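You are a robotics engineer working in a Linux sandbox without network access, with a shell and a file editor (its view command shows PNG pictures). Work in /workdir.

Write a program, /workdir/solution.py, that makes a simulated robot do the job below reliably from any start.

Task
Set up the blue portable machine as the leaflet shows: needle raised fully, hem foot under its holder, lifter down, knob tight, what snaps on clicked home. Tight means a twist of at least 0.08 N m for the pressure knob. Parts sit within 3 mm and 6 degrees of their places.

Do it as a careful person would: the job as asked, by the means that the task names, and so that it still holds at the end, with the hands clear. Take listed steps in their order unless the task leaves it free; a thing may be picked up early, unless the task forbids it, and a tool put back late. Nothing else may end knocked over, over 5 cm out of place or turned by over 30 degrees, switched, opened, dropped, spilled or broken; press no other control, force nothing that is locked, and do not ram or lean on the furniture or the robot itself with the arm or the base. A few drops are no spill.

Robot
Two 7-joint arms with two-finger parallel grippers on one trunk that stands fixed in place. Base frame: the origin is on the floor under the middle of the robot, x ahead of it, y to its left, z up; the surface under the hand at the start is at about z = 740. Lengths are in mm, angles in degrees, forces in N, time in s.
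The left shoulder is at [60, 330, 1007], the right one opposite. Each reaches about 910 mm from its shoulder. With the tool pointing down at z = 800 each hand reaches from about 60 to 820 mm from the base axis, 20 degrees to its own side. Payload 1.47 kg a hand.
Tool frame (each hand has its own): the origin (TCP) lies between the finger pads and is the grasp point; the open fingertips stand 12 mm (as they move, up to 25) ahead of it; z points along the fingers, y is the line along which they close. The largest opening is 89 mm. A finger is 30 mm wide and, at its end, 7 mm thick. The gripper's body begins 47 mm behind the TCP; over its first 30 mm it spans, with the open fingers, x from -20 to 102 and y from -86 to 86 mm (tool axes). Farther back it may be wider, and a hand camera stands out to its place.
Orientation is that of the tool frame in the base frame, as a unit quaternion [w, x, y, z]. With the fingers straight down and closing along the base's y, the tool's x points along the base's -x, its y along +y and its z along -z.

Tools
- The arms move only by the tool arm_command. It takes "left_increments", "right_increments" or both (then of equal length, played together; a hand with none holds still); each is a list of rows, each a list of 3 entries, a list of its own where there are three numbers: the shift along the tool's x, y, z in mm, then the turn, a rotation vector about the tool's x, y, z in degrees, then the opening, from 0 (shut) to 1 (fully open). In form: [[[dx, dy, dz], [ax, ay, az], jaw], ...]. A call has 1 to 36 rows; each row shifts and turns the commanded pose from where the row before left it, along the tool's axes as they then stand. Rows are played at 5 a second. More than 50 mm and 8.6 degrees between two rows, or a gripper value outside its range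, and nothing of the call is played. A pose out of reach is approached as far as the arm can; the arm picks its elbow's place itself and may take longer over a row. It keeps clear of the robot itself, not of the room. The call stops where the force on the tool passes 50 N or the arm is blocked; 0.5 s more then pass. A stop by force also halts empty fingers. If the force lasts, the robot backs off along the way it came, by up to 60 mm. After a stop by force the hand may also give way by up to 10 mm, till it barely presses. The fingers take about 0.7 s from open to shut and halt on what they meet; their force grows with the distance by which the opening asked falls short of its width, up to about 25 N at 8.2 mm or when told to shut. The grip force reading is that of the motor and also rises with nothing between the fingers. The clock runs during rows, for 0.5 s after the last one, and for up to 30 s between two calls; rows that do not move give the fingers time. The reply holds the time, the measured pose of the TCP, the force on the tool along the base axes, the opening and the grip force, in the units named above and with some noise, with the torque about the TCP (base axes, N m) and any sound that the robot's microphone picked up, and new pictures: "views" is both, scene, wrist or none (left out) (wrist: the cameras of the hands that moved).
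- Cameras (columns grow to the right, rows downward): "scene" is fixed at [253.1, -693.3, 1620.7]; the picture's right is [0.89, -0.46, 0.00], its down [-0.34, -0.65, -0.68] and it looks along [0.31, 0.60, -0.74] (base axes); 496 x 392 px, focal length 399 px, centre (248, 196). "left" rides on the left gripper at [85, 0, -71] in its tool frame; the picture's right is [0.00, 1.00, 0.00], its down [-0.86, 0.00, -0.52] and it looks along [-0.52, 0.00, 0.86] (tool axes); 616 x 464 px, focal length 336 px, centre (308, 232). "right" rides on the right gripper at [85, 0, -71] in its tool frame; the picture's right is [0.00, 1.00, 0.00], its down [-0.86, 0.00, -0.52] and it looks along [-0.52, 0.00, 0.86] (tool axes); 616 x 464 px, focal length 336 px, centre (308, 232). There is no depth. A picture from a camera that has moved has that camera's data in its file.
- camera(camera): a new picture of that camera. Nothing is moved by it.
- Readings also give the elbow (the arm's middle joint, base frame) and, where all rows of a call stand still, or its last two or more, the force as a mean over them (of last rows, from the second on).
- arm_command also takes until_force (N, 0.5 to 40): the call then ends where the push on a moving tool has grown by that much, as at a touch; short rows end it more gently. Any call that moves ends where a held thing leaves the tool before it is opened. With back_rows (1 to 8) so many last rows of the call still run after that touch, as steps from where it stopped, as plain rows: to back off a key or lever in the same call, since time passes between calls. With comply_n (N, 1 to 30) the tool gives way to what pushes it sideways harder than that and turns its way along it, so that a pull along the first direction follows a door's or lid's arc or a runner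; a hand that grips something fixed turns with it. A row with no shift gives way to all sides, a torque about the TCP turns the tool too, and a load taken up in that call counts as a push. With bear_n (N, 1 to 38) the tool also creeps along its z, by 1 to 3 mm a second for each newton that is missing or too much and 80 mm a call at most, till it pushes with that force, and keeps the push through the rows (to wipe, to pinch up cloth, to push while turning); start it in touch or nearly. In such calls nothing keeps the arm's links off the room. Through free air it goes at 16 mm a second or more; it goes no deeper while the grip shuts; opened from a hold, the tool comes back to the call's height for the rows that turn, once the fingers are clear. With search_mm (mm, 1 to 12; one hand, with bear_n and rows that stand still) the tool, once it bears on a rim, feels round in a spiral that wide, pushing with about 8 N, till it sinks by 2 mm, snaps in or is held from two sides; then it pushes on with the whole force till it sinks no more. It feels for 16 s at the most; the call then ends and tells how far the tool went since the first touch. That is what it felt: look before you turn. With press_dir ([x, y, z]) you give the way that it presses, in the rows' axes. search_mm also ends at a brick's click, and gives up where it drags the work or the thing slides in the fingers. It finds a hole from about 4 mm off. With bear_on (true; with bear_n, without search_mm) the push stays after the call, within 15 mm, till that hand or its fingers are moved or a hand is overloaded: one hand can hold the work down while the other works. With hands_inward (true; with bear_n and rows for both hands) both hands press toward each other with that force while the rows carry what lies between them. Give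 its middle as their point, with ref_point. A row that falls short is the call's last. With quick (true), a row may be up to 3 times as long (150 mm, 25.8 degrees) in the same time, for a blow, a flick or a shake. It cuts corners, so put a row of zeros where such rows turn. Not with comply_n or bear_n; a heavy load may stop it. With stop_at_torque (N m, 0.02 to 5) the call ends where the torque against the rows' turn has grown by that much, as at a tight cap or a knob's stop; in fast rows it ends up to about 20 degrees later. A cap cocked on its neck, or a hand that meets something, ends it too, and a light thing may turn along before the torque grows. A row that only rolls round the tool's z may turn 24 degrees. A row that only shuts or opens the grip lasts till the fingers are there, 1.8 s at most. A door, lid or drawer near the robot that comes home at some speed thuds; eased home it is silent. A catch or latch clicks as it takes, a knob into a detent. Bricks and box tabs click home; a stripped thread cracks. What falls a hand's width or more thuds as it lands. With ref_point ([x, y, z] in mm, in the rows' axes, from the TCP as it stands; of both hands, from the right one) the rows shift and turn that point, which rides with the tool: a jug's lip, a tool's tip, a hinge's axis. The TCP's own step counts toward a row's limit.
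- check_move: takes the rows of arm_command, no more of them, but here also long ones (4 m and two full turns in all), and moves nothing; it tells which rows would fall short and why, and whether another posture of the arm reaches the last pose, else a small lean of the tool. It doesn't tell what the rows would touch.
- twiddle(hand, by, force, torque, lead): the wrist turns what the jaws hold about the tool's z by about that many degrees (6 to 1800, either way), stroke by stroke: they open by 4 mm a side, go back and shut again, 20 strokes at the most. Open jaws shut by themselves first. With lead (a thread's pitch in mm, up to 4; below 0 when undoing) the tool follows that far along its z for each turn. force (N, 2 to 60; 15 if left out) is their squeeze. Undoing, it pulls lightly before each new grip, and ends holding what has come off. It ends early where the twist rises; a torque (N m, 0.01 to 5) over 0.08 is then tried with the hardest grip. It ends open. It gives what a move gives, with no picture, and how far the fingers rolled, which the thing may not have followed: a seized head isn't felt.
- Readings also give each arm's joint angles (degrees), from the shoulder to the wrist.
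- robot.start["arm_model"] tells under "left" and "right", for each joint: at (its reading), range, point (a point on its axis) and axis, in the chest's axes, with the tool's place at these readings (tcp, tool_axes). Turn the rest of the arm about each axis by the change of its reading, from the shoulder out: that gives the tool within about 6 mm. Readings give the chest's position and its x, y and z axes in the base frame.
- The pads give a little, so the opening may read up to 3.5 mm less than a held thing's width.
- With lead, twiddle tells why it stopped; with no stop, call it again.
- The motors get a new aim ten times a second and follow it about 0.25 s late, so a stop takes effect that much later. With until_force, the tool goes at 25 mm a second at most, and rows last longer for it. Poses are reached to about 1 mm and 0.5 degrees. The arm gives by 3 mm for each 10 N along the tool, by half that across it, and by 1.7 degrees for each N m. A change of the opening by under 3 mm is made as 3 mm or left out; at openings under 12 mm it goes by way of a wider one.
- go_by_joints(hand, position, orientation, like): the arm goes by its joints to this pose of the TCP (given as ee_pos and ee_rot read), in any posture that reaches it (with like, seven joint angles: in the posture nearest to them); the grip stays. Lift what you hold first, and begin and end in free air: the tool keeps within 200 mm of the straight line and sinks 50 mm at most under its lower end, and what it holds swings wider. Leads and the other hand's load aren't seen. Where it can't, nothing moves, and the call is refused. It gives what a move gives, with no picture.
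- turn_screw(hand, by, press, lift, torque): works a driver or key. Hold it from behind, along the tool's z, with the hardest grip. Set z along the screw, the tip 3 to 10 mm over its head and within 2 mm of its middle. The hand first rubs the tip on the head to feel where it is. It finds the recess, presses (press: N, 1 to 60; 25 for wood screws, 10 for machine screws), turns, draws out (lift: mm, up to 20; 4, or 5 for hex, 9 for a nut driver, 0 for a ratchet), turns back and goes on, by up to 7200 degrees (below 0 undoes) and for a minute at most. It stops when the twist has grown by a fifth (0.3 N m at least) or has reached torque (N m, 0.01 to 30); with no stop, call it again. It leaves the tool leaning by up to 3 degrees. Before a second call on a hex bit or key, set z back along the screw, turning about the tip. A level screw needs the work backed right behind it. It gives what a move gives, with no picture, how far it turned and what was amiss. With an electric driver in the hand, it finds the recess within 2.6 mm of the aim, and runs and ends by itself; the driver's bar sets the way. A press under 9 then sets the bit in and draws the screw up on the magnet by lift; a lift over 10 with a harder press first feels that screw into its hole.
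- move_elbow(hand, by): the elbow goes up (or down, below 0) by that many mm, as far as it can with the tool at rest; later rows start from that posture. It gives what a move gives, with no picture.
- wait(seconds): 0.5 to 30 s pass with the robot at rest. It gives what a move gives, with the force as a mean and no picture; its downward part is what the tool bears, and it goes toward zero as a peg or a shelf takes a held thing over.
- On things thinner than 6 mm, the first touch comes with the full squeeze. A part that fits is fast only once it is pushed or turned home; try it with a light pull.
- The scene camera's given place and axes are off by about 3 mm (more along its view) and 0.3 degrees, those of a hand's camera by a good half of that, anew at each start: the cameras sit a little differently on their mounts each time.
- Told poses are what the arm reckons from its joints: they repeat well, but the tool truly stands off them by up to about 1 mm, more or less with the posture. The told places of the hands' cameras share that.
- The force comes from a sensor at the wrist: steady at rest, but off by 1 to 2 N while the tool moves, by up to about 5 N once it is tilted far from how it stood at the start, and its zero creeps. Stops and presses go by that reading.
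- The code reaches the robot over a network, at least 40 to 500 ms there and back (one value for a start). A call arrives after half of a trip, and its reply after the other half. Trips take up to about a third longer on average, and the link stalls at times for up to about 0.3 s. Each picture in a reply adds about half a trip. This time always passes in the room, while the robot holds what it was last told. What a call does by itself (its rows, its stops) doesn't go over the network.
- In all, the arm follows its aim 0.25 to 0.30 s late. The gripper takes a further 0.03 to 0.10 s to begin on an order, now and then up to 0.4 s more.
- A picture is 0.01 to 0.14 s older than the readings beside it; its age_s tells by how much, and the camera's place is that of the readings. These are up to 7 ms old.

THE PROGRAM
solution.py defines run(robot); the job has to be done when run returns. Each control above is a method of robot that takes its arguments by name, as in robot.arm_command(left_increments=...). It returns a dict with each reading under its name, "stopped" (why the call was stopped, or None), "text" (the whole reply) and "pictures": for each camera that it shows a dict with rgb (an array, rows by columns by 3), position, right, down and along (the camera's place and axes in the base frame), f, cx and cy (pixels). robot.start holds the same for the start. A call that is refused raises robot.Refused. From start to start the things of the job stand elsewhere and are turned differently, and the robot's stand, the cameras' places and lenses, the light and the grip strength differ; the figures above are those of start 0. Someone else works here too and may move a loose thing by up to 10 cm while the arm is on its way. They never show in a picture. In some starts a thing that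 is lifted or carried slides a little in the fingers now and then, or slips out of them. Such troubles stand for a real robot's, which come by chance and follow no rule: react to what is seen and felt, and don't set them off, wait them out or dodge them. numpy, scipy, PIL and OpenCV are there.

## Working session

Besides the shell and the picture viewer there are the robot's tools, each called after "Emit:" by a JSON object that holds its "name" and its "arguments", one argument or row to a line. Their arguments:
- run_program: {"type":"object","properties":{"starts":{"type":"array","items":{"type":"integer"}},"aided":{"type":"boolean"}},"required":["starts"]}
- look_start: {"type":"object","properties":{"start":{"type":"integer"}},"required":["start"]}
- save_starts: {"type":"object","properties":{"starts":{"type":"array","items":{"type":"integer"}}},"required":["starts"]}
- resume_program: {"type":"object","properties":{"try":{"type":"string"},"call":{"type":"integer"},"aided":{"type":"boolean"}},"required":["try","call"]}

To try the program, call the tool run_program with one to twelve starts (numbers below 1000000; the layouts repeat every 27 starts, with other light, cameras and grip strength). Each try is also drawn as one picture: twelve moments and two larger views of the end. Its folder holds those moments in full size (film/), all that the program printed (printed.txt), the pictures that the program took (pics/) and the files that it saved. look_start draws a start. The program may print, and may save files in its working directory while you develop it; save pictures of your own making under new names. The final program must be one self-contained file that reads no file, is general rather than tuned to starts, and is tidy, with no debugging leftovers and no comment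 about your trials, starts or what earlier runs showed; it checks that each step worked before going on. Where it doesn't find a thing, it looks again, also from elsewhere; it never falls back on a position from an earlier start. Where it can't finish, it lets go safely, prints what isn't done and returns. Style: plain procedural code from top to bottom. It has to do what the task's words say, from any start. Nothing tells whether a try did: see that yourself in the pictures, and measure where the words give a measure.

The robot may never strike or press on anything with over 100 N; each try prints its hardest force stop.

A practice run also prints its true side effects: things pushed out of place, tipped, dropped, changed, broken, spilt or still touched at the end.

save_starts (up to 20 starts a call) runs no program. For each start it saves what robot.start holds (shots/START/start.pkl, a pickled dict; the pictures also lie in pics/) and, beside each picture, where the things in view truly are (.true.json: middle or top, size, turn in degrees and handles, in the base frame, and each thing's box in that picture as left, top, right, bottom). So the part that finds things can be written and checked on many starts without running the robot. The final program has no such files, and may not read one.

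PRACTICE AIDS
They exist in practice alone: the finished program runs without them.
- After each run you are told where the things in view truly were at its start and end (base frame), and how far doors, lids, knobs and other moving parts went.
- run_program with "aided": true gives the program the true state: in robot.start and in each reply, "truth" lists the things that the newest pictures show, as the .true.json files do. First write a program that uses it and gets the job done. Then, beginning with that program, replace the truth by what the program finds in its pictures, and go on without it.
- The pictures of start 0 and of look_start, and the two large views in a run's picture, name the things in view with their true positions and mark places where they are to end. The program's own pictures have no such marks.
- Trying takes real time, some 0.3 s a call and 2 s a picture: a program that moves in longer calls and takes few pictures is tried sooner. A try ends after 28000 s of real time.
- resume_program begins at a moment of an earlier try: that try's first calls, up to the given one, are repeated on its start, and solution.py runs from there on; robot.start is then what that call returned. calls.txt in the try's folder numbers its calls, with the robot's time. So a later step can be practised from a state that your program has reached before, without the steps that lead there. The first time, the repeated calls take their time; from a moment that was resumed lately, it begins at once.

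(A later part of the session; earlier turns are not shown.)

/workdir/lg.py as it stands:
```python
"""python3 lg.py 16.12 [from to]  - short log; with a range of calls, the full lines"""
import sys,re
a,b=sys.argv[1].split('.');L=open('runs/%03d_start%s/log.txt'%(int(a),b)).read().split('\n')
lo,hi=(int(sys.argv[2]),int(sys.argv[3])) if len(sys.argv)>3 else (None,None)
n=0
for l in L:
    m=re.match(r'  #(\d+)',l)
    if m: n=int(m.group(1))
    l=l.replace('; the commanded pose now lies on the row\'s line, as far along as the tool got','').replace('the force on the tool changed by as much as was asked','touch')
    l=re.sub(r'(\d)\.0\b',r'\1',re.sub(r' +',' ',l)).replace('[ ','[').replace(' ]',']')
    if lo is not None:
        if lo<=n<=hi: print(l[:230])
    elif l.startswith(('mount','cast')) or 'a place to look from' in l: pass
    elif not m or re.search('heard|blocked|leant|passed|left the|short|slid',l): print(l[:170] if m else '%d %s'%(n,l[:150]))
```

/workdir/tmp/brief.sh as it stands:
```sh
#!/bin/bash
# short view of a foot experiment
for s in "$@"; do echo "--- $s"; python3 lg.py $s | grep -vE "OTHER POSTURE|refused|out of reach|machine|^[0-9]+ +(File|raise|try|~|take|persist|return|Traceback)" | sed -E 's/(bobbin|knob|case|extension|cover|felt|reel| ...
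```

View /workdir/tmp/o.png

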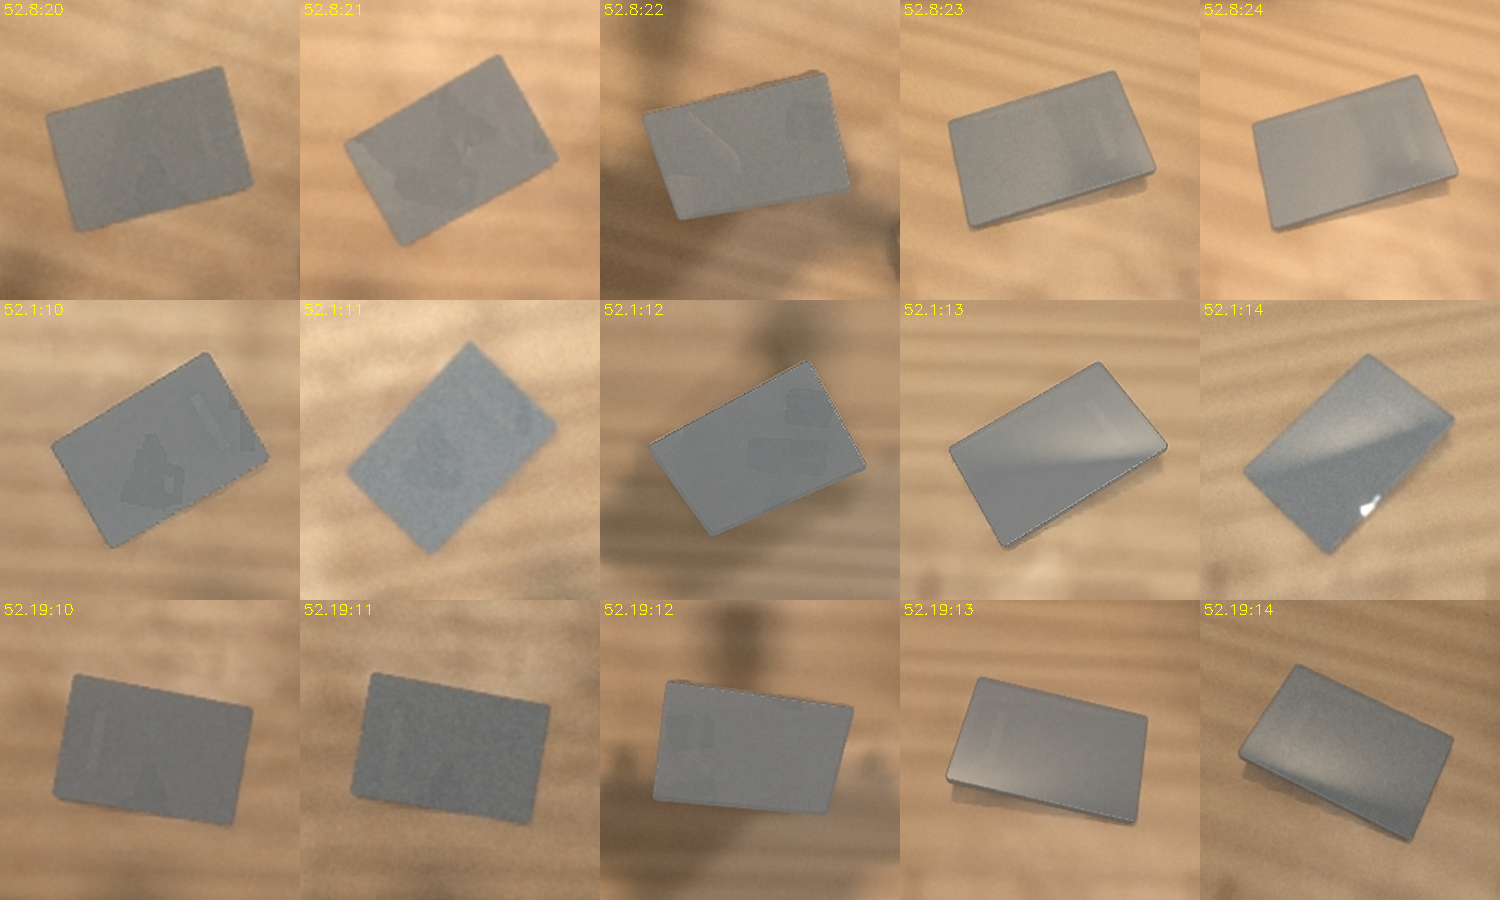

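Emit:
{"name": "run_program", "arguments": {
  "starts": [58,59,61,62,63,65,66,67,68,69,70,72]
}}

```text
start 58: the program ran to its end; ended at 1288 s after 830 calls; force stops 0; side effects: none; picture: runs/053_start58/film.png
truly, at the start (base frame, mm): bobbin case middle [595.0, 290.0, 750.0], turned -90.0 degrees; wound bobbin middle [585.0, 220.0, 750.0], turned -90.0 degrees; bed extension middle [432.0, 64.0, 765.0], turned 171.0 degrees; rolled hem foot middle [519.0, 291.0, 758.0], turned -90.0 degrees; spool felt middle [510.0, -363.0, 754.0], turned -99.0 degrees; cotton reel middle [634.0, -383.0, 765.0], turned -99.0 degrees; spool felt middle [500.0, -427.0, 754.0], turned -99.0 degrees; cotton reel middle [624.0, -447.0, 765.0], turned -99.0 degrees; hook cover middle [317.0, 171.0, 746.0], turned 162.0 degrees; unwound bobbin middle [525.0, 220.0, 750.0], turned -90.0 degrees; pressure knob middle [637.0, 203.0, 752.0], turned -90.0 degrees; spool cap middle [572.0, -373.0, 751.0], turned -99.0 degrees; spool post middle [685.0, -442.0, 784.0], turned -99.0 degrees; spool cap middle [561.0, -437.0, 751.0], turned -99.0 degrees; foot lifter middle [611.0, -27.0, 890.0], turned to 0.1 degrees (shut 0.0, open 50.0); balance wheel middle [648.0, -239.0, 926.0], turned to -0.0 degrees (shut 0.0, open 200.0)
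truly, at the end (base frame, mm): bed extension middle [627.0, 106.0, 777.0], turned -90.0 degrees; rolled hem foot middle [639.0, 36.0, 805.0], turned -88.0 degrees; spool felt middle [648.0, -137.0, 995.0], turned -123.0 degrees; cotton reel middle [649.0, -83.0, 1019.0], turned -93.0 degrees; spool felt middle [648.0, -84.0, 995.0], turned -56.0 degrees; cotton reel middle [649.0, -137.0, 1018.0], turned -60.0 degrees; hook cover middle [593.0, 35.0, 804.0], turned -90.0 degrees; unwound bobbin middle [642.0, -185.0, 986.0], turned -149.0 degrees; pressure knob middle [649.0, 39.0, 988.0], turned -74.0 degrees; spool post middle [649.0, -83.0, 1018.0], turned -10.0 degrees; spool cap middle [649.0, -137.0, 1047.0], turned -30.0 degrees; spool post middle [649.0, -137.0, 1017.0], turned -70.0 degrees; spool cap middle [649.0, -83.0, 1047.0], turned -16.0 degrees; balance wheel middle [647.0, -240.0, 926.0], turned to 99.6 degrees (shut 0.0, open 200.0); portable machine middle [626.0, -46.0, 866.0], turned -90.0 degrees; hook parts tray middle [605.0, 255.0, 748.0], turned -90.0 degrees
truly, parts that move: foot lifter turns from 0 (shut) to 50 (open) degrees: 0.1 at the start, 0.1 to 49.9 on the way, 49.9 at the end; balance wheel turns from 0 (shut) to 200 (open) degrees: -0 at the start, -0 to 99.6 on the way, 99.6 at the end; needle rod slides from -1 (shut) to 21 (open) mm: -0 at the start, -0 to -0 on the way, -0 at the end; foot holder slides from 0 (shut) to 9 (open) mm: 0 at the start, 0 to 9 on the way, 9 at the end
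Trying again: stopped in row 2 (right hand): the force on the tool changed by as much as was asked; the commanded pose now lies on the row's line, as far along as the tool got

start 59: the program ran to its end; ended at 302 s after 171 calls; force stops 0; side effects: none; picture: runs/053_start59/film.png
truly, at the start (base frame, mm): bobbin case middle [595.0, 240.0, 750.0], turned -90.0 degrees; wound bobbin middle [585.0, 170.0, 750.0], turned -90.0 degrees; bed extension middle [807.0, -261.0, 765.0], turned 73.0 degrees; rolled hem foot middle [519.0, 241.0, 758.0], turned -90.0 degrees; spool felt middle [457.0, -457.0, 754.0], turned -65.0 degrees; cotton reel middle [570.0, -405.0, 765.0], turned -65.0 degrees; spool felt middle [484.0, -516.0, 754.0], turned -65.0 degrees; cotton reel middle [597.0, -464.0, 765.0], turned -65.0 degrees; hook cover middle [479.0, 357.0, 746.0], turned 36.0 degrees; unwound bobbin middle [525.0, 170.0, 750.0], turned -90.0 degrees; pressure knob middle [637.0, 153.0, 752.0], turned -90.0 degrees; spool post middle [625.0, -380.0, 784.0], turned -65.0 degrees; spool cap middle [513.0, -431.0, 751.0], turned -65.0 degrees; spool post middle [646.0, -425.0, 784.0], turned -65.0 degrees; spool cap middle [540.0, -490.0, 751.0], turned -65.0 degrees; foot lifter middle [611.0, -77.0, 890.0], turned to 0.1 degrees (shut 0.0, open 50.0)
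truly, at the end (base frame, mm): bed extension middle [807.0, -261.0, 765.0], turned 73.0 degrees; spool felt middle [457.0, -457.0, 754.0], turned -65.0 degrees; cotton reel middle [570.0, -405.0, 765.0], turned -65.0 degrees; spool felt middle [484.0, -516.0, 754.0], turned -65.0 degrees; cotton reel middle [597.0, -464.0, 765.0], turned -65.0 degrees; hook cover middle [593.0, -15.0, 804.0], turned -90.0 degrees; pressure knob middle [637.0, 153.0, 752.0], turned -90.0 degrees; spool post middle [625.0, -380.0, 784.0], turned -65.0 degrees; spool cap middle [513.0, -431.0, 751.0], turned -65.0 degrees; spool post middle [646.0, -425.0, 784.0], turned -65.0 degrees; spool cap middle [540.0, -490.0, 751.0], turned -65.0 degrees; balance wheel middle [648.0, -289.0, 926.0], turned to -0.0 degrees (shut 0.0, open 200.0); foot lifter middle [611.0, -77.0, 890.0], turned to 0.2 degrees (shut 0.0, open 50.0); portable machine middle [626.0, -96.0, 866.0], turned -90.0 degrees; spool parts tray middle [557.0, -460.0, 748.0], turned -65.0 degrees; hook parts tray middle [605.0, 205.0, 748.0], turned -90.0 degrees
truly, parts that move: foot lifter turns from 0 (shut) to 50 (open) degrees: 0.1 at the start, 0.1 to 0.2 on the way, 0.2 at the end; balance wheel turns from 0 (shut) to 200 (open) degrees: -0 at the start, -0 to -0 on the way, -0 at the end; foot holder slides from 0 (shut) to 9 (open) mm: 0 at the start, 0 to 0 on the way, 0 at the end; needle rod slides from -1 (shut) to 21 (open) mm: -0 at the start, -0 to -0 on the way, -0 at the end
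Trying again: the bobbin case does not stay where it was seen
Trying again: the bobbin case is not where it was seen
Trying again: the bed extension is not where it was seen
Trying again: the bed extension is not where it was seen
Trying again: no arm reaches the bed extension
Trying again: no arm reaches the bed extension
Trying again: no arm reaches the bed extension
Trying again: no arm reaches the bed extension
Trying again: no arm reaches the bed extension
Trying again: no arm reaches the bed extension
Giving up: no arm reaches the bed extension. Not done: bed extension, empty bobbin, pressure knob, left spool post, right spool post, left felt, right felt, red reel, yellow reel, left spool cap, right spool cap, needle, hem foot, lifter.

start 61: the program ran to its end; ended at 1245 s after 831 calls; force stops 0; side effects: none; picture: runs/053_start61/film.png
truly, at the start (base frame, mm): bobbin case middle [533.0, 311.0, 750.0], turned -109.0 degrees; wound bobbin middle [501.0, 248.0, 750.0], turned -109.0 degrees; bed extension middle [390.0, -143.0, 765.0], turned -151.0 degrees; rolled hem foot middle [462.0, 336.0, 758.0], turned -109.0 degrees; spool felt middle [555.0, -400.0, 754.0], turned -70.0 degrees; cotton reel middle [673.0, -358.0, 765.0], turned -70.0 degrees; spool felt middle [577.0, -462.0, 754.0], turned -70.0 degrees; cotton reel middle [694.0, -419.0, 765.0], turned -70.0 degrees; hook cover middle [437.0, 117.0, 746.0], turned -99.0 degrees; unwound bobbin middle [444.0, 267.0, 750.0], turned -109.0 degrees; pressure knob middle [545.0, 215.0, 752.0], turned -109.0 degrees; spool post middle [729.0, -338.0, 784.0], turned -70.0 degrees; spool cap middle [613.0, -379.0, 751.0], turned -70.0 degrees; spool post middle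 [746.0, -385.0, 784.0], turned -70.0 degrees; spool cap middle [635.0, -441.0, 751.0], turned -70.0 degrees; foot lifter middle [611.0, -27.0, 890.0], turned to 0.1 degrees (shut 0.0, open 50.0)
truly, at the end (base frame, mm): bed extension middle [626.0, 106.0, 777.0], turned -90.0 degrees; rolled hem foot middle [639.0, 36.0, 805.0], turned -92.0 degrees; spool felt middle [648.0, -137.0, 995.0], turned -74.0 degrees; cotton reel middle [649.0, -83.0, 1018.0], turned -86.0 degrees; spool felt middle [647.0, -83.0, 995.0], turned -89.0 degrees; cotton reel middle [649.0, -137.0, 1018.0], turned -35.0 degrees; hook cover middle [592.0, 35.0, 804.0], turned -90.0 degrees; unwound bobbin middle [642.0, -185.0, 986.0], turned 174.0 degrees; pressure knob middle [649.0, 39.0, 988.0], turned -125.0 degrees; spool post middle [648.0, -137.0, 1017.0], turned -76.0 degrees; spool cap middle [648.0, -137.0, 1047.0], turned -31.0 degrees; spool post middle [648.0, -83.0, 1017.0], turned -63.0 degrees; spool cap middle [648.0, -83.0, 1047.0], turned -37.0 degrees; balance wheel middle [646.0, -240.0, 926.0], turned to 99.2 degrees (shut 0.0, open 200.0); hook parts tray middle [531.0, 275.0, 748.0], turned -109.0 degrees; portable machine middle [625.0, -46.0, 866.0], turned -90.0 degrees
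truly, parts that move: foot lifter turns from 0 (shut) to 50 (open) degrees: 0.1 at the start, 0.1 to 49.9 on the way, 49.9 at the end; balance wheel turns from 0 (shut) to 200 (open) degrees: -0 at the start, -0 to 99.3 on the way, 99.2 at the end; foot holder slides from 0 (shut) to 9 (open) mm: 0 at the start, 0 to 0.1 on the way, 0.1 at the end; needle rod slides from -1 (shut) to 21 (open) mm: -0 at the start, -0 to -0 on the way, -0 at the end

start 62: the program ran to its end; ended at 1437 s after 815 calls; force stops 0; side effects: none; picture: runs/053_start62/film.png
truly, at the start (base frame, mm): bobbin case middle [615.0, 352.0, 750.0], turned -73.0 degrees; wound bobbin middle [626.0, 282.0, 750.0], turned -73.0 degrees; bed extension middle [411.0, 34.0, 765.0], turned -44.0 degrees; rolled hem foot middle [543.0, 331.0, 758.0], turned -73.0 degrees; spool felt middle [570.0, -252.0, 754.0], turned -102.0 degrees; cotton reel middle [692.0, -277.0, 765.0], turned -102.0 degrees; spool felt middle [556.0, -315.0, 754.0], turned -102.0 degrees; cotton reel middle [679.0, -340.0, 765.0], turned -102.0 degrees; hook cover middle [483.0, 394.0, 752.0], turned 174.0 degrees; unwound bobbin middle [569.0, 264.0, 750.0], turned -73.0 degrees; pressure knob middle [681.0, 281.0, 752.0], turned -73.0 degrees; spool post middle [751.0, -289.0, 784.0], turned -102.0 degrees; spool cap middle [630.0, -264.0, 751.0], turned -102.0 degrees; spool post middle [741.0, -338.0, 784.0], turned -102.0 degrees; spool cap middle [617.0, -328.0, 751.0], turned -102.0 degrees; foot lifter middle [661.0, 24.0, 890.0], turned to 0.1 degrees (shut 0.0, open 50.0)
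truly, at the end (base frame, mm): bed extension middle [677.0, 156.0, 777.0], turned -90.0 degrees; rolled hem foot middle [690.0, 86.0, 805.0], turned -90.0 degrees; spool felt middle [701.0, -86.0, 995.0], turned -44.0 degrees; cotton reel middle [700.0, -32.0, 1018.0], turned 179.0 degrees; cotton reel middle [700.0, -86.0, 1018.0], turned -79.0 degrees; hook cover middle [643.0, 85.0, 804.0], turned -90.0 degrees; unwound bobbin middle [695.0, -135.0, 986.0], turned -140.0 degrees; pressure knob middle [699.0, 89.0, 988.0], turned -59.0 degrees; spool cap middle [700.0, -33.0, 1047.0], turned -83.0 degrees; spool cap middle [700.0, -87.0, 1047.0], turned -65.0 degrees; balance wheel middle [700.0, -189.0, 926.0], turned to 99.5 degrees (shut 0.0, open 200.0); hook parts tray middle [635.0, 321.0, 748.0], turned -73.0 degrees; spool parts tray middle [649.0, -314.0, 748.0], turned -102.0 degrees
truly, parts that move: foot lifter turns from 0 (shut) to 50 (open) degrees: 0.1 at the start, 0.1 to 49.9 on the way, 49.9 at the end; balance wheel turns from 0 (shut) to 200 (open) degrees: -0 at the start, -0 to 99.5 on the way, 99.5 at the end; needle rod slides from -1 (shut) to 21 (open) mm: -0 at the start, -0 to -0 on the way, -0 at the end; foot holder slides from 0 (shut) to 9 (open) mm: 0.1 at the start, 0.1 to 0.1 on the way, 0.1 at the end
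Trying again: the hook cover does not stay where it was seen
Trying again: the hook cover is not where it was seen

start 63: the program ran to its end; ended at 1286 s after 861 calls; force stops 0; side effects: none; picture: runs/053_start63/film.png
truly, at the start (base frame, mm): bobbin case middle [578.0, 433.0, 750.0], turned -104.0 degrees; wound bobbin middle [552.0, 367.0, 750.0], turned -104.0 degrees; bed extension middle [453.0, 119.0, 765.0], turned 158.0 degrees; rolled hem foot middle [505.0, 452.0, 758.0], turned -104.0 degrees; spool felt middle [531.0, -228.0, 754.0], turned -94.0 degrees; cotton reel middle [656.0, -237.0, 765.0], turned -94.0 degrees; spool felt middle [526.0, -293.0, 754.0], turned -94.0 degrees; cotton reel middle [651.0, -302.0, 765.0], turned -94.0 degrees; hook cover middle [715.0, 449.0, 757.0], turned -140.0 degrees; unwound bobbin middle [494.0, 381.0, 750.0], turned -104.0 degrees; pressure knob middle [598.0, 338.0, 752.0], turned -104.0 degrees; spool post middle [716.0, -242.0, 784.0], turned -94.0 degrees; spool cap middle [593.0, -233.0, 751.0], turned -94.0 degrees; spool post middle [712.0, -292.0, 784.0], turned -94.0 degrees; spool cap middle [588.0, -297.0, 751.0], turned -94.0 degrees; balance wheel middle [698.0, -139.0, 926.0], turned to -0.0 degrees (shut 0.0, open 200.0)
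truly, at the end (base frame, mm): bed extension middle [675.0, 206.0, 777.0], turned -90.0 degrees; rolled hem foot middle [689.0, 136.0, 805.0], turned -89.0 degrees; spool felt middle [700.0, -37.0, 995.0], turned -113.0 degrees; cotton reel middle [699.0, 18.0, 1018.0], turned -140.0 degrees; spool felt middle [699.0, 17.0, 995.0], turned -80.0 degrees; cotton reel middle [700.0, -36.0, 1018.0], turned -72.0 degrees; hook cover middle [642.0, 135.0, 804.0], turned -90.0 degrees; unwound bobbin middle [694.0, -85.0, 986.0], turned 173.0 degrees; pressure knob middle [699.0, 139.0, 988.0], turned -133.0 degrees; spool cap middle [699.0, 17.0, 1047.0], turned -41.0 degrees; spool cap middle [700.0, -37.0, 1047.0], turned -57.0 degrees; balance wheel middle [699.0, -139.0, 926.0], turned to 99.6 degrees (shut 0.0, open 200.0); hook parts tray middle [580.0, 396.0, 748.0], turned -104.0 degrees; spool parts tray middle [618.0, -279.0, 748.0], turned -94.0 degrees; foot holder middle [700.0, 136.0, 832.0], slid to 9.0 (shut 0.0, open 9.0); foot lifter middle [677.0, 73.0, 855.0], turned to 50.0 degrees (shut 0.0, open 50.0)
truly, parts that move: balance wheel turns from 0 (shut) to 200 (open) degrees: -0 at the start, -0 to 99.6 on the way, 99.6 at the end; foot lifter turns from 0 (shut) to 50 (open) degrees: 0.1 at the start, 0.1 to 50 on the way, 50 at the end; needle rod slides from -1 (shut) to 21 (open) mm: -0 at the start, -0 to 20 on the way, 20 at the end; foot holder slides from 0 (shut) to 9 (open) mm: 0 at the start, 0 to 9 on the way, 9 at the end
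Trying again: the red reel does not stay where it was seen
Trying again: the red reel is not where it was seen

start 65: the program ran to its end; ended at 296 s after 153 calls; force stops 0; side effects: none; picture: runs/053_start65/film.png
truly, at the start (base frame, mm): bobbin case middle [573.0, 311.0, 750.0], turned -78.0 degrees; wound bobbin middle [578.0, 240.0, 750.0], turned -78.0 degrees; bed extension middle [443.0, -145.0, 765.0], turned -17.0 degrees; rolled hem foot middle [499.0, 296.0, 758.0], turned -78.0 degrees; spool felt middle [538.0, -335.0, 754.0], turned -119.0 degrees; cotton reel middle [647.0, -395.0, 765.0], turned -119.0 degrees; spool felt middle [506.0, -392.0, 754.0], turned -119.0 degrees; cotton reel middle [616.0, -452.0, 765.0], turned -119.0 degrees; hook cover middle [411.0, 365.0, 746.0], turned -83.0 degrees; unwound bobbin middle [519.0, 228.0, 750.0], turned -78.0 degrees; pressure knob middle [632.0, 235.0, 752.0], turned -78.0 degrees; spool post middle [700.0, -424.0, 784.0], turned -119.0 degrees; spool cap middle [592.0, -365.0, 751.0], turned -119.0 degrees; spool post middle [676.0, -467.0, 784.0], turned -119.0 degrees; spool cap middle [561.0, -422.0, 751.0], turned -119.0 degrees; foot lifter middle [611.0, -27.0, 890.0], turned to 0.1 degrees (shut 0.0, open 50.0)
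truly, at the end (base frame, mm): bobbin case middle [592.0, 35.0, 785.0], turned -106.0 degrees; wound bobbin middle [592.0, 34.0, 788.0], turned -103.0 degrees; bed extension middle [518.0, -145.0, 765.0], turned 6.0 degrees; rolled hem foot middle [499.0, 296.0, 758.0], turned -78.0 degrees; spool felt middle [538.0, -335.0, 754.0], turned -119.0 degrees; cotton reel middle [647.0, -395.0, 765.0], turned -119.0 degrees; spool felt middle [506.0, -392.0, 754.0], turned -119.0 degrees; cotton reel middle [616.0, -452.0, 765.0], turned -119.0 degrees; hook cover middle [593.0, 35.0, 804.0], turned -90.0 degrees; unwound bobbin middle [519.0, 228.0, 750.0], turned -78.0 degrees; pressure knob middle [632.0, 235.0, 752.0], turned -78.0 degrees; spool post middle [700.0, -424.0, 784.0], turned -119.0 degrees; spool cap middle [592.0, -365.0, 751.0], turned -119.0 degrees; spool post middle [676.0, -467.0, 784.0], turned -119.0 degrees; spool cap middle [561.0, -422.0, 751.0], turned -119.0 degrees; balance wheel middle [648.0, -239.0, 926.0], turned to -0.0 degrees (shut 0.0, open 200.0)
truly, parts that move: foot lifter turns from 0 (shut) to 50 (open) degrees: 0.1 at the start, 0.1 to 0.3 on the way, 0.3 at the end; balance wheel turns from 0 (shut) to 200 (open) degrees: -0 at the start, -0 to -0 on the way, -0 at the end; needle rod slides from -1 (shut) to 21 (open) mm: -0 at the start, -0 to -0 on the way, -0 at the end; foot holder slides from 0 (shut) to 9 (open) mm: 0 at the start, 0 to 0 on the way, 0 at the end
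Trying again: stopped (right hand): the held thing left the tool; the commanded pose is now the measured one
Trying again: no arm reaches the bed extension
Trying again: no arm reaches the bed extension
Trying again: no arm reaches the bed extension
Trying again: no arm reaches the bed extension
Trying again: no arm reaches the bed extension
Trying again: no arm reaches the bed extension
Trying again: no arm reaches the bed extension
Giving up: no arm reaches the bed extension. Not done: bed extension, empty bobbin, pressure knob, left spool post, right spool post, left felt, right felt, red reel, yellow reel, left spool cap, right spool cap, needle, hem foot, lifter.

start 66: the program ran to its end; ended at 1312 s after 808 calls; force stops 0; side effects: none; picture: runs/053_start66/film.png
truly, at the start (base frame, mm): bobbin case middle [600.0, 288.0, 750.0], turned -88.0 degrees; wound bobbin middle [592.0, 218.0, 750.0], turned -88.0 degrees; bed extension middle [445.0, -29.0, 765.0], turned 114.0 degrees; rolled hem foot middle [524.0, 286.0, 758.0], turned -88.0 degrees; spool felt middle [600.0, -366.0, 754.0], turned -92.0 degrees; cotton reel middle [725.0, -371.0, 765.0], turned -92.0 degrees; spool felt middle [597.0, -431.0, 754.0], turned -92.0 degrees; cotton reel middle [722.0, -436.0, 765.0], turned -92.0 degrees; hook cover middle [423.0, 199.0, 746.0], turned -123.0 degrees; unwound bobbin middle [532.0, 216.0, 750.0], turned -88.0 degrees; pressure knob middle [645.0, 203.0, 752.0], turned -88.0 degrees; spool post middle [784.0, -373.0, 784.0], turned -92.0 degrees; spool cap middle [662.0, -369.0, 751.0], turned -92.0 degrees; spool post middle [783.0, -423.0, 784.0], turned -92.0 degrees; spool cap middle [659.0, -434.0, 751.0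], turned -92.0 degrees; foot lifter middle [611.0, -27.0, 890.0], turned to 0.1 degrees (shut 0.0, open 50.0)
truly, at the end (base frame, mm): bed extension middle [628.0, 105.0, 777.0], turned -90.0 degrees; rolled hem foot middle [640.0, 35.0, 805.0], turned -90.0 degrees; spool felt middle [649.0, -84.0, 995.0], turned -90.0 degrees; cotton reel middle [649.0, -84.0, 1018.0], turned -94.0 degrees; spool felt middle [649.0, -138.0, 995.0], turned -79.0 degrees; cotton reel middle [650.0, -138.0, 1018.0], turned -55.0 degrees; hook cover middle [594.0, 35.0, 804.0], turned -90.0 degrees; unwound bobbin middle [643.0, -185.0, 986.0], turned -152.0 degrees; pressure knob middle [650.0, 39.0, 988.0], turned -69.0 degrees; spool post middle [649.0, -137.0, 1017.0], turned -81.0 degrees; spool cap middle [649.0, -137.0, 1047.0], turned -70.0 degrees; spool post middle [649.0, -83.0, 1017.0], turned -69.0 degrees; spool cap middle [649.0, -83.0, 1047.0], turned -53.0 degrees; balance wheel middle [648.0, -240.0, 926.0], turned to 98.8 degrees (shut 0.0, open 200.0); portable machine middle [627.0, -46.0, 866.0], turned -90.0 degrees; hook parts tray middle [611.0, 254.0, 748.0], turned -88.0 degrees
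truly, parts that move: foot lifter turns from 0 (shut) to 50 (open) degrees: 0.1 at the start, 0.1 to 50 on the way, 50 at the end; balance wheel turns from 0 (shut) to 200 (open) degrees: -0 at the start, -0 to 98.8 on the way, 98.8 at the end; foot holder slides from 0 (shut) to 9 (open) mm: 0 at the start, 0 to 0.1 on the way, 0.1 at the end; needle rod slides from -1 (shut) to 21 (open) mm: -0 at the start, -0 to -0 on the way, -0 at the end

start 67: the program ran to its end; ended at 1456 s after 865 calls; force stops 0; side effects: none; picture: runs/053_start67/film.png
truly, at the start (base frame, mm): bobbin case middle [666.0, 360.0, 750.0], turned -93.0 degrees; wound bobbin middle [653.0, 290.0, 750.0], turned -93.0 degrees; bed extension middle [472.0, 3.0, 765.0], turned -73.0 degrees; rolled hem foot middle [591.0, 365.0, 758.0], turned -93.0 degrees; spool felt middle [542.0, -288.0, 754.0], turned -77.0 degrees; cotton reel middle [664.0, -260.0, 765.0], turned -77.0 degrees; spool felt middle [557.0, -352.0, 754.0], turned -77.0 degrees; cotton reel middle [678.0, -323.0, 765.0], turned -77.0 degrees; hook cover middle [544.0, 273.0, 756.0], turned 84.0 degrees; unwound bobbin middle [593.0, 294.0, 750.0], turned -93.0 degrees; pressure knob middle [704.0, 271.0, 752.0], turned -93.0 degrees; spool post middle [722.0, -246.0, 784.0], turned -77.0 degrees; spool cap middle [602.0, -274.0, 751.0], turned -77.0 degrees; spool post middle [733.0, -295.0, 784.0], turned -77.0 degrees; spool cap middle [617.0, -338.0, 751.0], turned -77.0 degrees; balance wheel middle [698.0, -190.0, 926.0], turned to -0.0 degrees (shut 0.0, open 200.0)
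truly, at the end (base frame, mm): bed extension middle [677.0, 156.0, 777.0], turned -90.0 degrees; rolled hem foot middle [690.0, 86.0, 805.0], turned -90.0 degrees; cotton reel middle [699.0, -33.0, 1018.0], turned -98.0 degrees; cotton reel middle [700.0, -87.0, 1018.0], turned -56.0 degrees; hook cover middle [643.0, 85.0, 804.0], turned -90.0 degrees; unwound bobbin middle [693.0, -135.0, 986.0], turned -110.0 degrees; pressure knob middle [699.0, 89.0, 988.0], turned -79.0 degrees; spool cap middle [699.0, -87.0, 1047.0], turned 1.0 degrees; spool cap middle [699.0, -33.0, 1047.0], turned -41.0 degrees; balance wheel middle [698.0, -190.0, 926.0], turned to 99.4 degrees (shut 0.0, open 200.0); spool parts tray middle [639.0, -311.0, 748.0], turned -77.0 degrees
truly, parts that move: balance wheel turns from 0 (shut) to 200 (open) degrees: -0 at the start, -0 to 99.4 on the way, 99.4 at the end; foot lifter turns from 0 (shut) to 50 (open) degrees: 0.1 at the start, 0.1 to 49.9 on the way, 49.9 at the end; needle rod slides from -1 (shut) to 21 (open) mm: -0 at the start, -0 to -0 on the way, -0 at the end; foot holder slides from 0 (shut) to 9 (open) mm: 0.1 at the start, 0.1 to 0.1 on the way, 0.1 at the end
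Trying again: the right spool cap does not stay where it was seen
Trying again: the right spool cap is not where it was seen

start 68: the program ran to its end; ended at 1261 s after 800 calls; force stops 0; side effects: none; picture: runs/053_start68/film.png
truly, at the start (base frame, mm): bobbin case middle [651.0, 357.0, 750.0], turned -94.0 degrees; wound bobbin middle [637.0, 288.0, 750.0], turned -94.0 degrees; bed extension middle [860.0, 41.0, 765.0], turned 27.0 degrees; rolled hem foot middle [576.0, 363.0, 758.0], turned -94.0 degrees; spool felt middle [598.0, -303.0, 754.0], turned -90.0 degrees; cotton reel middle [723.0, -303.0, 765.0], turned -90.0 degrees; spool felt middle [598.0, -368.0, 754.0], turned -90.0 degrees; cotton reel middle [723.0, -368.0, 765.0], turned -90.0 degrees; hook cover middle [433.0, 210.0, 746.0], turned -164.0 degrees; unwound bobbin middle [577.0, 292.0, 750.0], turned -94.0 degrees; pressure knob middle [688.0, 268.0, 752.0], turned -94.0 degrees; spool post middle [783.0, -303.0, 784.0], turned -90.0 degrees; spool cap middle [660.0, -303.0, 751.0], turned -90.0 degrees; spool post middle [783.0, -353.0, 784.0], turned -90.0 degrees; spool cap middle [660.0, -368.0, 751.0], turned -90.0 degrees; foot lifter middle [661.0, 23.0, 890.0], turned to 0.1 degrees (shut 0.0, open 50.0)
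truly, at the end (base frame, mm): bed extension middle [676.0, 156.0, 777.0], turned -90.0 degrees; rolled hem foot middle [690.0, 86.0, 805.0], turned -89.0 degrees; spool felt middle [700.0, -33.0, 995.0], turned -93.0 degrees; cotton reel middle [700.0, -33.0, 1018.0], turned 177.0 degrees; spool felt middle [700.0, -87.0, 995.0], turned -81.0 degrees; cotton reel middle [700.0, -87.0, 1018.0], turned -66.0 degrees; hook cover middle [643.0, 85.0, 804.0], turned -90.0 degrees; unwound bobbin middle [693.0, -135.0, 986.0], turned -154.0 degrees; pressure knob middle [699.0, 89.0, 988.0], turned -79.0 degrees; spool cap middle [699.0, -87.0, 1047.0], turned -72.0 degrees; spool cap middle [699.0, -33.0, 1047.0], turned -60.0 degrees; balance wheel middle [698.0, -190.0, 926.0], turned to 99.6 degrees (shut 0.0, open 200.0); hook parts tray middle [659.0, 322.0, 748.0], turned -94.0 degrees
truly, parts that move: foot lifter turns from 0 (shut) to 50 (open) degrees: 0.1 at the start, 0.1 to 49.9 on the way, 49.9 at the end; balance wheel turns from 0 (shut) to 200 (open) degrees: -0 at the start, -0 to 99.6 on the way, 99.6 at the end; needle rod slides from -1 (shut) to 21 (open) mm: -0 at the start, -0 to 20 on the way, 20 at the end; foot holder slides from 0 (shut) to 9 (open) mm: 0 at the start, 0 to 0.1 on the way, 0.1 at the end

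start 69: the program ran to its end; ended at 1295 s after 884 calls; force stops 0; side effects: none; picture: runs/053_start69/film.png
truly, at the start (base frame, mm): bobbin case middle [512.0, 459.0, 750.0], turned -79.0 degrees; wound bobbin middle [516.0, 389.0, 750.0], turned -79.0 degrees; bed extension middle [443.0, 188.0, 765.0], turned 142.0 degrees; rolled hem foot middle [438.0, 446.0, 758.0], turned -79.0 degrees; spool felt middle [477.0, -171.0, 754.0], turned -82.0 degrees; cotton reel middle [601.0, -155.0, 765.0], turned -82.0 degrees; spool felt middle [485.0, -236.0, 754.0], turned -82.0 degrees; cotton reel middle [609.0, -219.0, 765.0], turned -82.0 degrees; hook cover middle [637.0, 476.0, 757.0], turned -161.0 degrees; unwound bobbin middle [457.0, 378.0, 750.0], turned -79.0 degrees; pressure knob middle [570.0, 382.0, 752.0], turned -79.0 degrees; spool post middle [660.0, -147.0, 784.0], turned -82.0 degrees; spool cap middle [538.0, -163.0, 751.0], turned -82.0 degrees; spool post middle [667.0, -197.0, 784.0], turned -82.0 degrees; spool cap middle [547.0, -228.0, 751.0], turned -82.0 degrees; foot lifter middle [611.0, 123.0, 890.0], turned to 0.1 degrees (shut 0.0, open 50.0)
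truly, at the end (base frame, mm): bed extension middle [627.0, 256.0, 777.0], turned -90.0 degrees; rolled hem foot middle [640.0, 186.0, 805.0], turned -90.0 degrees; cotton reel middle [649.0, 68.0, 1018.0], turned -11.0 degrees; cotton reel middle [650.0, 12.0, 1018.0], turned -38.0 degrees; hook cover middle [593.0, 185.0, 804.0], turned -90.0 degrees; unwound bobbin middle [643.0, -35.0, 986.0], turned -164.0 degrees; pressure knob middle [649.0, 189.0, 988.0], turned -127.0 degrees; spool cap middle [649.0, 13.0, 1047.0], turned -51.0 degrees; spool cap middle [649.0, 67.0, 1047.0], turned -106.0 degrees; balance wheel middle [648.0, -89.0, 926.0], turned to 99.7 degrees (shut 0.0, open 200.0); foot lifter middle [627.0, 123.0, 855.0], turned to 50.0 degrees (shut 0.0, open 50.0); foot holder middle [650.0, 185.0, 832.0], slid to 9.0 (shut 0.0, open 9.0); hook parts tray middle [529.0, 427.0, 748.0], turned -79.0 degrees; spool parts tray middle [572.0, -204.0, 748.0], turned -82.0 degrees; portable machine middle [626.0, 104.0, 866.0], turned -90.0 degrees
truly, parts that move: foot lifter turns from 0 (shut) to 50 (open) degrees: 0.1 at the start, 0.1 to 50 on the way, 50 at the end; balance wheel turns from 0 (shut) to 200 (open) degrees: -0 at the start, -0 to 99.8 on the way, 99.7 at the end; needle rod slides from -1 (shut) to 21 (open) mm: -0 at the start, -0 to -0 on the way, -0 at the end; foot holder slides from 0 (shut) to 9 (open) mm: 0.1 at the start, 0.1 to 9 on the way, 9 at the end
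Trying again: stopped (left hand): the held thing left the tool; the commanded pose is now the measured one

start 70: the program ran to its end; ended at 1291 s after 860 calls; force stops 0; side effects: none; picture: runs/053_start70/film.png
truly, at the start (base frame, mm): bobbin case middle [609.0, 326.0, 750.0], turned -74.0 degrees; wound bobbin middle [618.0, 256.0, 750.0], turned -74.0 degrees; bed extension middle [502.0, -144.0, 765.0], turned 127.0 degrees; rolled hem foot middle [535.0, 307.0, 758.0], turned -74.0 degrees; spool felt middle [496.0, -294.0, 754.0], turned -103.0 degrees; cotton reel middle [618.0, -323.0, 765.0], turned -103.0 degrees; spool felt middle [481.0, -358.0, 754.0], turned -103.0 degrees; cotton reel middle [603.0, -386.0, 765.0], turned -103.0 degrees; hook cover middle [490.0, 33.0, 746.0], turned 96.0 degrees; unwound bobbin middle [560.0, 240.0, 750.0], turned -74.0 degrees; pressure knob middle [672.0, 254.0, 752.0], turned -74.0 degrees; spool post middle [676.0, -337.0, 784.0], turned -103.0 degrees; spool cap middle [557.0, -309.0, 751.0], turned -103.0 degrees; spool post middle [665.0, -385.0, 784.0], turned -103.0 degrees; spool cap middle [542.0, -372.0, 751.0], turned -103.0 degrees; foot lifter middle [661.0, -27.0, 890.0], turned to 0.1 degrees (shut 0.0, open 50.0)
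truly, at the end (base frame, mm): bed extension middle [676.0, 105.0, 777.0], turned -90.0 degrees; rolled hem foot middle [690.0, 36.0, 805.0], turned -90.0 degrees; cotton reel middle [700.0, -84.0, 1018.0], turned -83.0 degrees; spool felt middle [699.0, -138.0, 995.0], turned -108.0 degrees; cotton reel middle [700.0, -138.0, 1018.0], turned -75.0 degrees; hook cover middle [643.0, 34.0, 804.0], turned -90.0 degrees; unwound bobbin middle [694.0, -186.0, 986.0], turned -7.0 degrees; pressure knob middle [699.0, 38.0, 988.0], turned -62.0 degrees; spool cap middle [699.0, -138.0, 1047.0], turned -78.0 degrees; spool cap middle [699.0, -84.0, 1047.0], turned -48.0 degrees; balance wheel middle [699.0, -240.0, 926.0], turned to 100.3 degrees (shut 0.0, open 200.0); spool parts tray middle [573.0, -359.0, 748.0], turned -103.0 degrees; hook parts tray middle [627.0, 294.0, 748.0], turned -74.0 degrees; portable machine middle [676.0, -47.0, 866.0], turned -90.0 degrees
truly, parts that move: foot lifter turns from 0 (shut) to 50 (open) degrees: 0.1 at the start, 0.1 to 49.9 on the way, 49.9 at the end; balance wheel turns from 0 (shut) to 200 (open) degrees: -0 at the start, -0 to 100.4 on the way, 100.3 at the end; needle rod slides from -1 (shut) to 21 (open) mm: -0 at the start, -0 to -0 on the way, -0 at the end; foot holder slides from 0 (shut) to 9 (open) mm: 0 at the start, 0 to 0.1 on the way, 0.1 at the end
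Trying again: the fingers met something on their way to the wound bobbin

start 72: the program ran to its end; ended at 1383 s after 863 calls; force stops 0; side effects: none; picture: runs/053_start72/film.png
truly, at the start (base frame, mm): bobbin case middle [661.0, 230.0, 750.0], turned -89.0 degrees; wound bobbin middle [652.0, 160.0, 750.0], turned -89.0 degrees; bed extension middle [508.0, -218.0, 765.0], turned -119.0 degrees; rolled hem foot middle [585.0, 230.0, 758.0], turned -89.0 degrees; spool felt middle [625.0, -394.0, 754.0], turned -75.0 degrees; cotton reel middle [746.0, -363.0, 765.0], turned -75.0 degrees; spool felt middle [642.0, -457.0, 754.0], turned -75.0 degrees; cotton reel middle [763.0, -426.0, 765.0], turned -75.0 degrees; hook cover middle [595.0, 351.0, 746.0], turned -165.0 degrees; unwound bobbin middle [592.0, 159.0, 750.0], turned -89.0 degrees; pressure knob middle [704.0, 144.0, 752.0], turned -89.0 degrees; spool post middle [804.0, -348.0, 784.0], turned -75.0 degrees; spool cap middle [685.0, -379.0, 751.0], turned -75.0 degrees; spool post middle [817.0, -396.0, 784.0], turned -75.0 degrees; spool cap middle [702.0, -441.0, 751.0], turned -75.0 degrees; foot lifter middle [661.0, -77.0, 890.0], turned to 0.1 degrees (shut 0.0, open 50.0)
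truly, at the end (base frame, mm): bed extension middle [678.0, 56.0, 777.0], turned -90.0 degrees; rolled hem foot middle [691.0, -14.0, 805.0], turned -90.0 degrees; spool felt middle [700.0, -134.0, 995.0], turned -83.0 degrees; cotton reel middle [700.0, -133.0, 1018.0], turned -116.0 degrees; spool felt middle [700.0, -187.0, 995.0], turned -51.0 degrees; cotton reel middle [700.0, -187.0, 1018.0], turned -75.0 degrees; hook cover middle [644.0, -15.0, 804.0], turned -90.0 degrees; unwound bobbin middle [693.0, -235.0, 986.0], turned -98.0 degrees; pressure knob middle [700.0, -11.0, 988.0], turned -72.0 degrees; spool post middle [699.0, -187.0, 1017.0], turned -86.0 degrees; spool cap middle [699.0, -187.0, 1047.0], turned -59.0 degrees; spool post middle [700.0, -133.0, 1017.0], turned -94.0 degrees; spool cap middle [700.0, -133.0, 1047.0], turned -72.0 degrees; balance wheel middle [698.0, -290.0, 926.0], turned to 99.1 degrees (shut 0.0, open 200.0); portable machine middle [677.0, -96.0, 866.0], turned -90.0 degrees; foot lifter middle [678.0, -77.0, 855.0], turned to 49.9 degrees (shut 0.0, open 50.0)
truly, parts that move: foot lifter turns from 0 (shut) to 50 (open) degrees: 0.1 at the start, 0.1 to 49.9 on the way, 49.9 at the end; balance wheel turns from 0 (shut) to 200 (open) degrees: -0 at the start, -0 to 99.1 on the way, 99.1 at the end; needle rod slides from -1 (shut) to 21 (open) mm: -0 at the start, -0 to -0 on the way, -0 at the end; foot holder slides from 0 (shut) to 9 (open) mm: 0.1 at the start, 0.1 to 0.1 on the way, 0.1 at the end
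Trying again: stopped (right hand): the held thing left the tool; the commanded pose is now the measured one
Trying again: stopped in row 8 (left hand): the held thing left the tool; the commanded pose is now the measured one
```

```bash
cd /workdir; python3 sm.py 53 2>&1 | cut -c1-220 | head -60; tmp/brief.sh 53.59 | cut -c1-200 | tail -42
```

```text
-- 58
  raise_needle  726 t 1140 | 748 stopped in row 2 (right hand): the force on the tool changed by as much as was asked; the commanded pose now l
  hem foot 767 t 1206 | [-1.5 -0.5 0. 0. 0. 4. ]
  END t 1288 | 
-- 59
  bobbin case 24 t 46 | 33 the bobbin case does not stay where it was seen | 36 the bobbin case is not where it was seen
  bed extension 149 t 215 | 156 the bed extension is not where it was seen | 168 the bed extension is not where it was seen | 168 no arm reaches the bed extension | 168 no arm reaches the bed extension | 168 no arm reach
  END t 302 | 
-- 61
  hem foot 745 t 1126 | 762 regrip | [-1. -0.5 0. 0. 0. 0. ]
  END t 1245 | 
-- 62
  hook cover 88 t 153 | 97 the hook cover does not stay where it was seen | 101 the hook cover is not where it was seen | 133 regrip
  hem foot 759 t 1358 | [-1. 0.5 0. 0. 0. 0. ]
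  END t 1437 | 
-- 63
  bed extension 130 t 194 | 158 moved [-0.2 0.1 -6.1 0. 0. -0.2] 0.87
  red reel 588 t 919 | 598 the red reel does not stay where it was seen | 602 the red reel is not where it was seen
  hem foot 791 t 1196 | [-1.5 -1. 0. 0. 0. 0. ]
  END t 1286 | 
-- 65
  bed extension 129 t 225 | 148 stopped (right hand): the held thing left the tool | 152 no arm reaches the bed extension | 152 no arm reaches the bed extension | 152 no arm reaches the bed extension | 152 no arm reaches
  END t 296 | 
-- 66
  bed extension 140 t 225 | 166 regrip | 190 moved [-1. -0. -4.8 0. 0.1 0.2] 0.87 | 193 moved [-0.3 0. -5.7 0.1 -0.2 0.2] 0.87
  hem foot 753 t 1231 | [0. -0.5 0. 0. 0. 0. ]
  END t 1312 | 
-- 67
  hook cover 100 t 161 | 130 moved [6.8 0.2 -4.8 -0.4 -2. -0.6] 0.93 | 133 moved [6.7 -0.1 -4. -0.6 -0. -0.6] 0.93
  right spool cap 693 t 1187 | 703 the right spool cap does not stay where it was seen | 708 the right spool cap is not where it was seen
  hem foot 786 t 1343 | [-1.5 -1. 0. 0. 0. 2. ]
  END t 1456 | 
-- 68
  bed extension 142 t 209 | 164 regrip
  hem foot 745 t 1176 | [-1. -0.5 0. 0. 0. 2. ]
  END t 1261 | 
-- 69
  right spool post 440 t 702 | 465 moved [0.1 0.1 -15.9 0. 0.1 0. ] 0.81 | 468 moved [0.7 0. -14.1 -0. -0.2 0. ] 0.92 | gauged 17.2
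  right felt 526 t 816 | 551 moved [-1.2 0.1 -5. 0. -0. -0. ] 0.94 | 554 moved [-1.2 0.1 -5.1 0. 0. -0. ] 0.85
  hem foot 758 t 1121 | 777 regrip | 805  heard: thud | stopped (left hand): the held thing left the tool | 805 stopped (left hand): the held thing left the tool | [0. 0. 0. 0. 0. 0.]
  END t 1295 | 
-- 70
  wound bobbin 51 t 88 | 64 the fingers met something on their way to the wound bobbin
  hook cover 101 t 151 | 121 regrip
  bed extension 172 t 244 | 195 regrip
  hem foot 804 t 1222 | [-0.5 0.5 0. 0. 0. 0. ]
  END t 1291 | 
-- 72
  hook cover 94 t 143 | 119 regrip
  bed extension 166 t 246 | 186 stopped (right hand): the held thing left the tool | 210 stopped in row 8 (left hand): the held thing left the tool
  hem foot 803 t 1294 | [0. 0.5 0. 0. 0. 0. ]
  END t 1383 | 
105 begin_at the place of the wound bobbin 0.1s ('right', 'cost 54', 'head 0 lean 51', 
107 inspect [-0.1 -0.1 1.1 -0.1 -0.2 -0.] 1.00
107 fitted wound bobbin [-0.1 -0.1 1.1 -0.1 -0.2 -0.] clicks 0
107 ===== fit hook cover call 107 t 159 cpu 37
112 begin_at the hook cover 0.4s ('left', 'cost 51', 'head 126 lean 46', 
114 locate cover [478.4 357.7 740. -0. -0. 126.2] 0.98 
117 locate cover [478.4 357.6 740. -0. 0. 126.2] 0.87 
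127 begin_at the place of the hook cover 0.4s ('left', 'cost 70', 'head 0 lean 52', 
129 held moved [-0.5 -0.1 0.2 0.4 -0. 0.1] 0.96
129 marks [0.1 0.4 0.7 0.1] 0.85 M [593.1 -15. 740.7] 0.10
132 held moved [-0.6 0.1 -0.2 0.5 -0. 0.1] 0.93
135  height 6.7
137  height 0
137  height 0
140 begin_at the place of the hook cover 0.2s ('left', 'cost 65', 'head 0 lean 51', 
142 inspect [0.3 -0. 2.5 -0.6 -1.7 -0.3] 0.95
 #145 t211 l [582.7 -14.6 828.9] F [-0.8 0.2 2.1] tz -0.00 w 0 until_force=28 heard: snap | stopped in row 13 (left hand): touch
147 pressed 28 -0.1
147 begin_at the place of the hook cover 0.1s ('left', 'cost 65', 'head 0 lean 51', 
149 inspect [0.1 -0.1 1. 0.3 0.8 0.] 0.96
149 fitted hook cover [0.1 -0.1 -0.1 0.3 0.8 0.] clicks 1
149 ===== fit bed extension call 149 t 215 cpu 42
154 begin_at the bed extension 8.9s ('right', 'cost 851', 'head -6 lean 0', 
156 !! Trying again: the bed extension is not where it was seen
166 begin_at the bed extension 8.9s ('right', 'cost 966', 'head -26 lean 0', 
168 !! Trying again: the bed extension is not where it was seen
168 begin_at the bed extension 8.8s no arm reaches the bed extension
168 !! Trying again: no arm reaches the bed extension
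168 begin_at the bed extension 9.0s no arm reaches the bed extension
168 !! Trying again: no arm reaches the bed extension
168 begin_at the bed extension 8.7s no arm reaches the bed extension
168 !! Trying again: no arm reaches the bed extension
168 begin_at the bed extension 8.6s no arm reaches the bed extension
168 !! Trying again: no arm reaches the bed extension
168 begin_at the bed extension 9.2s no arm reaches the bed extension
168 !! Trying again: no arm reaches the bed extension
168 begin_at the bed extension 9.5s no arm reaches the bed extension
168 !! Trying again: no arm reaches the bed extension
168 begin_at the bed extension 8.6s no arm reaches the bed extension
168 !! Giving up: no arm reaches the bed extension. Not done: bed extension, empty bobbin, pressure knob, left spool post, right s
171 ===== END t 302 cpu 131
171 
```

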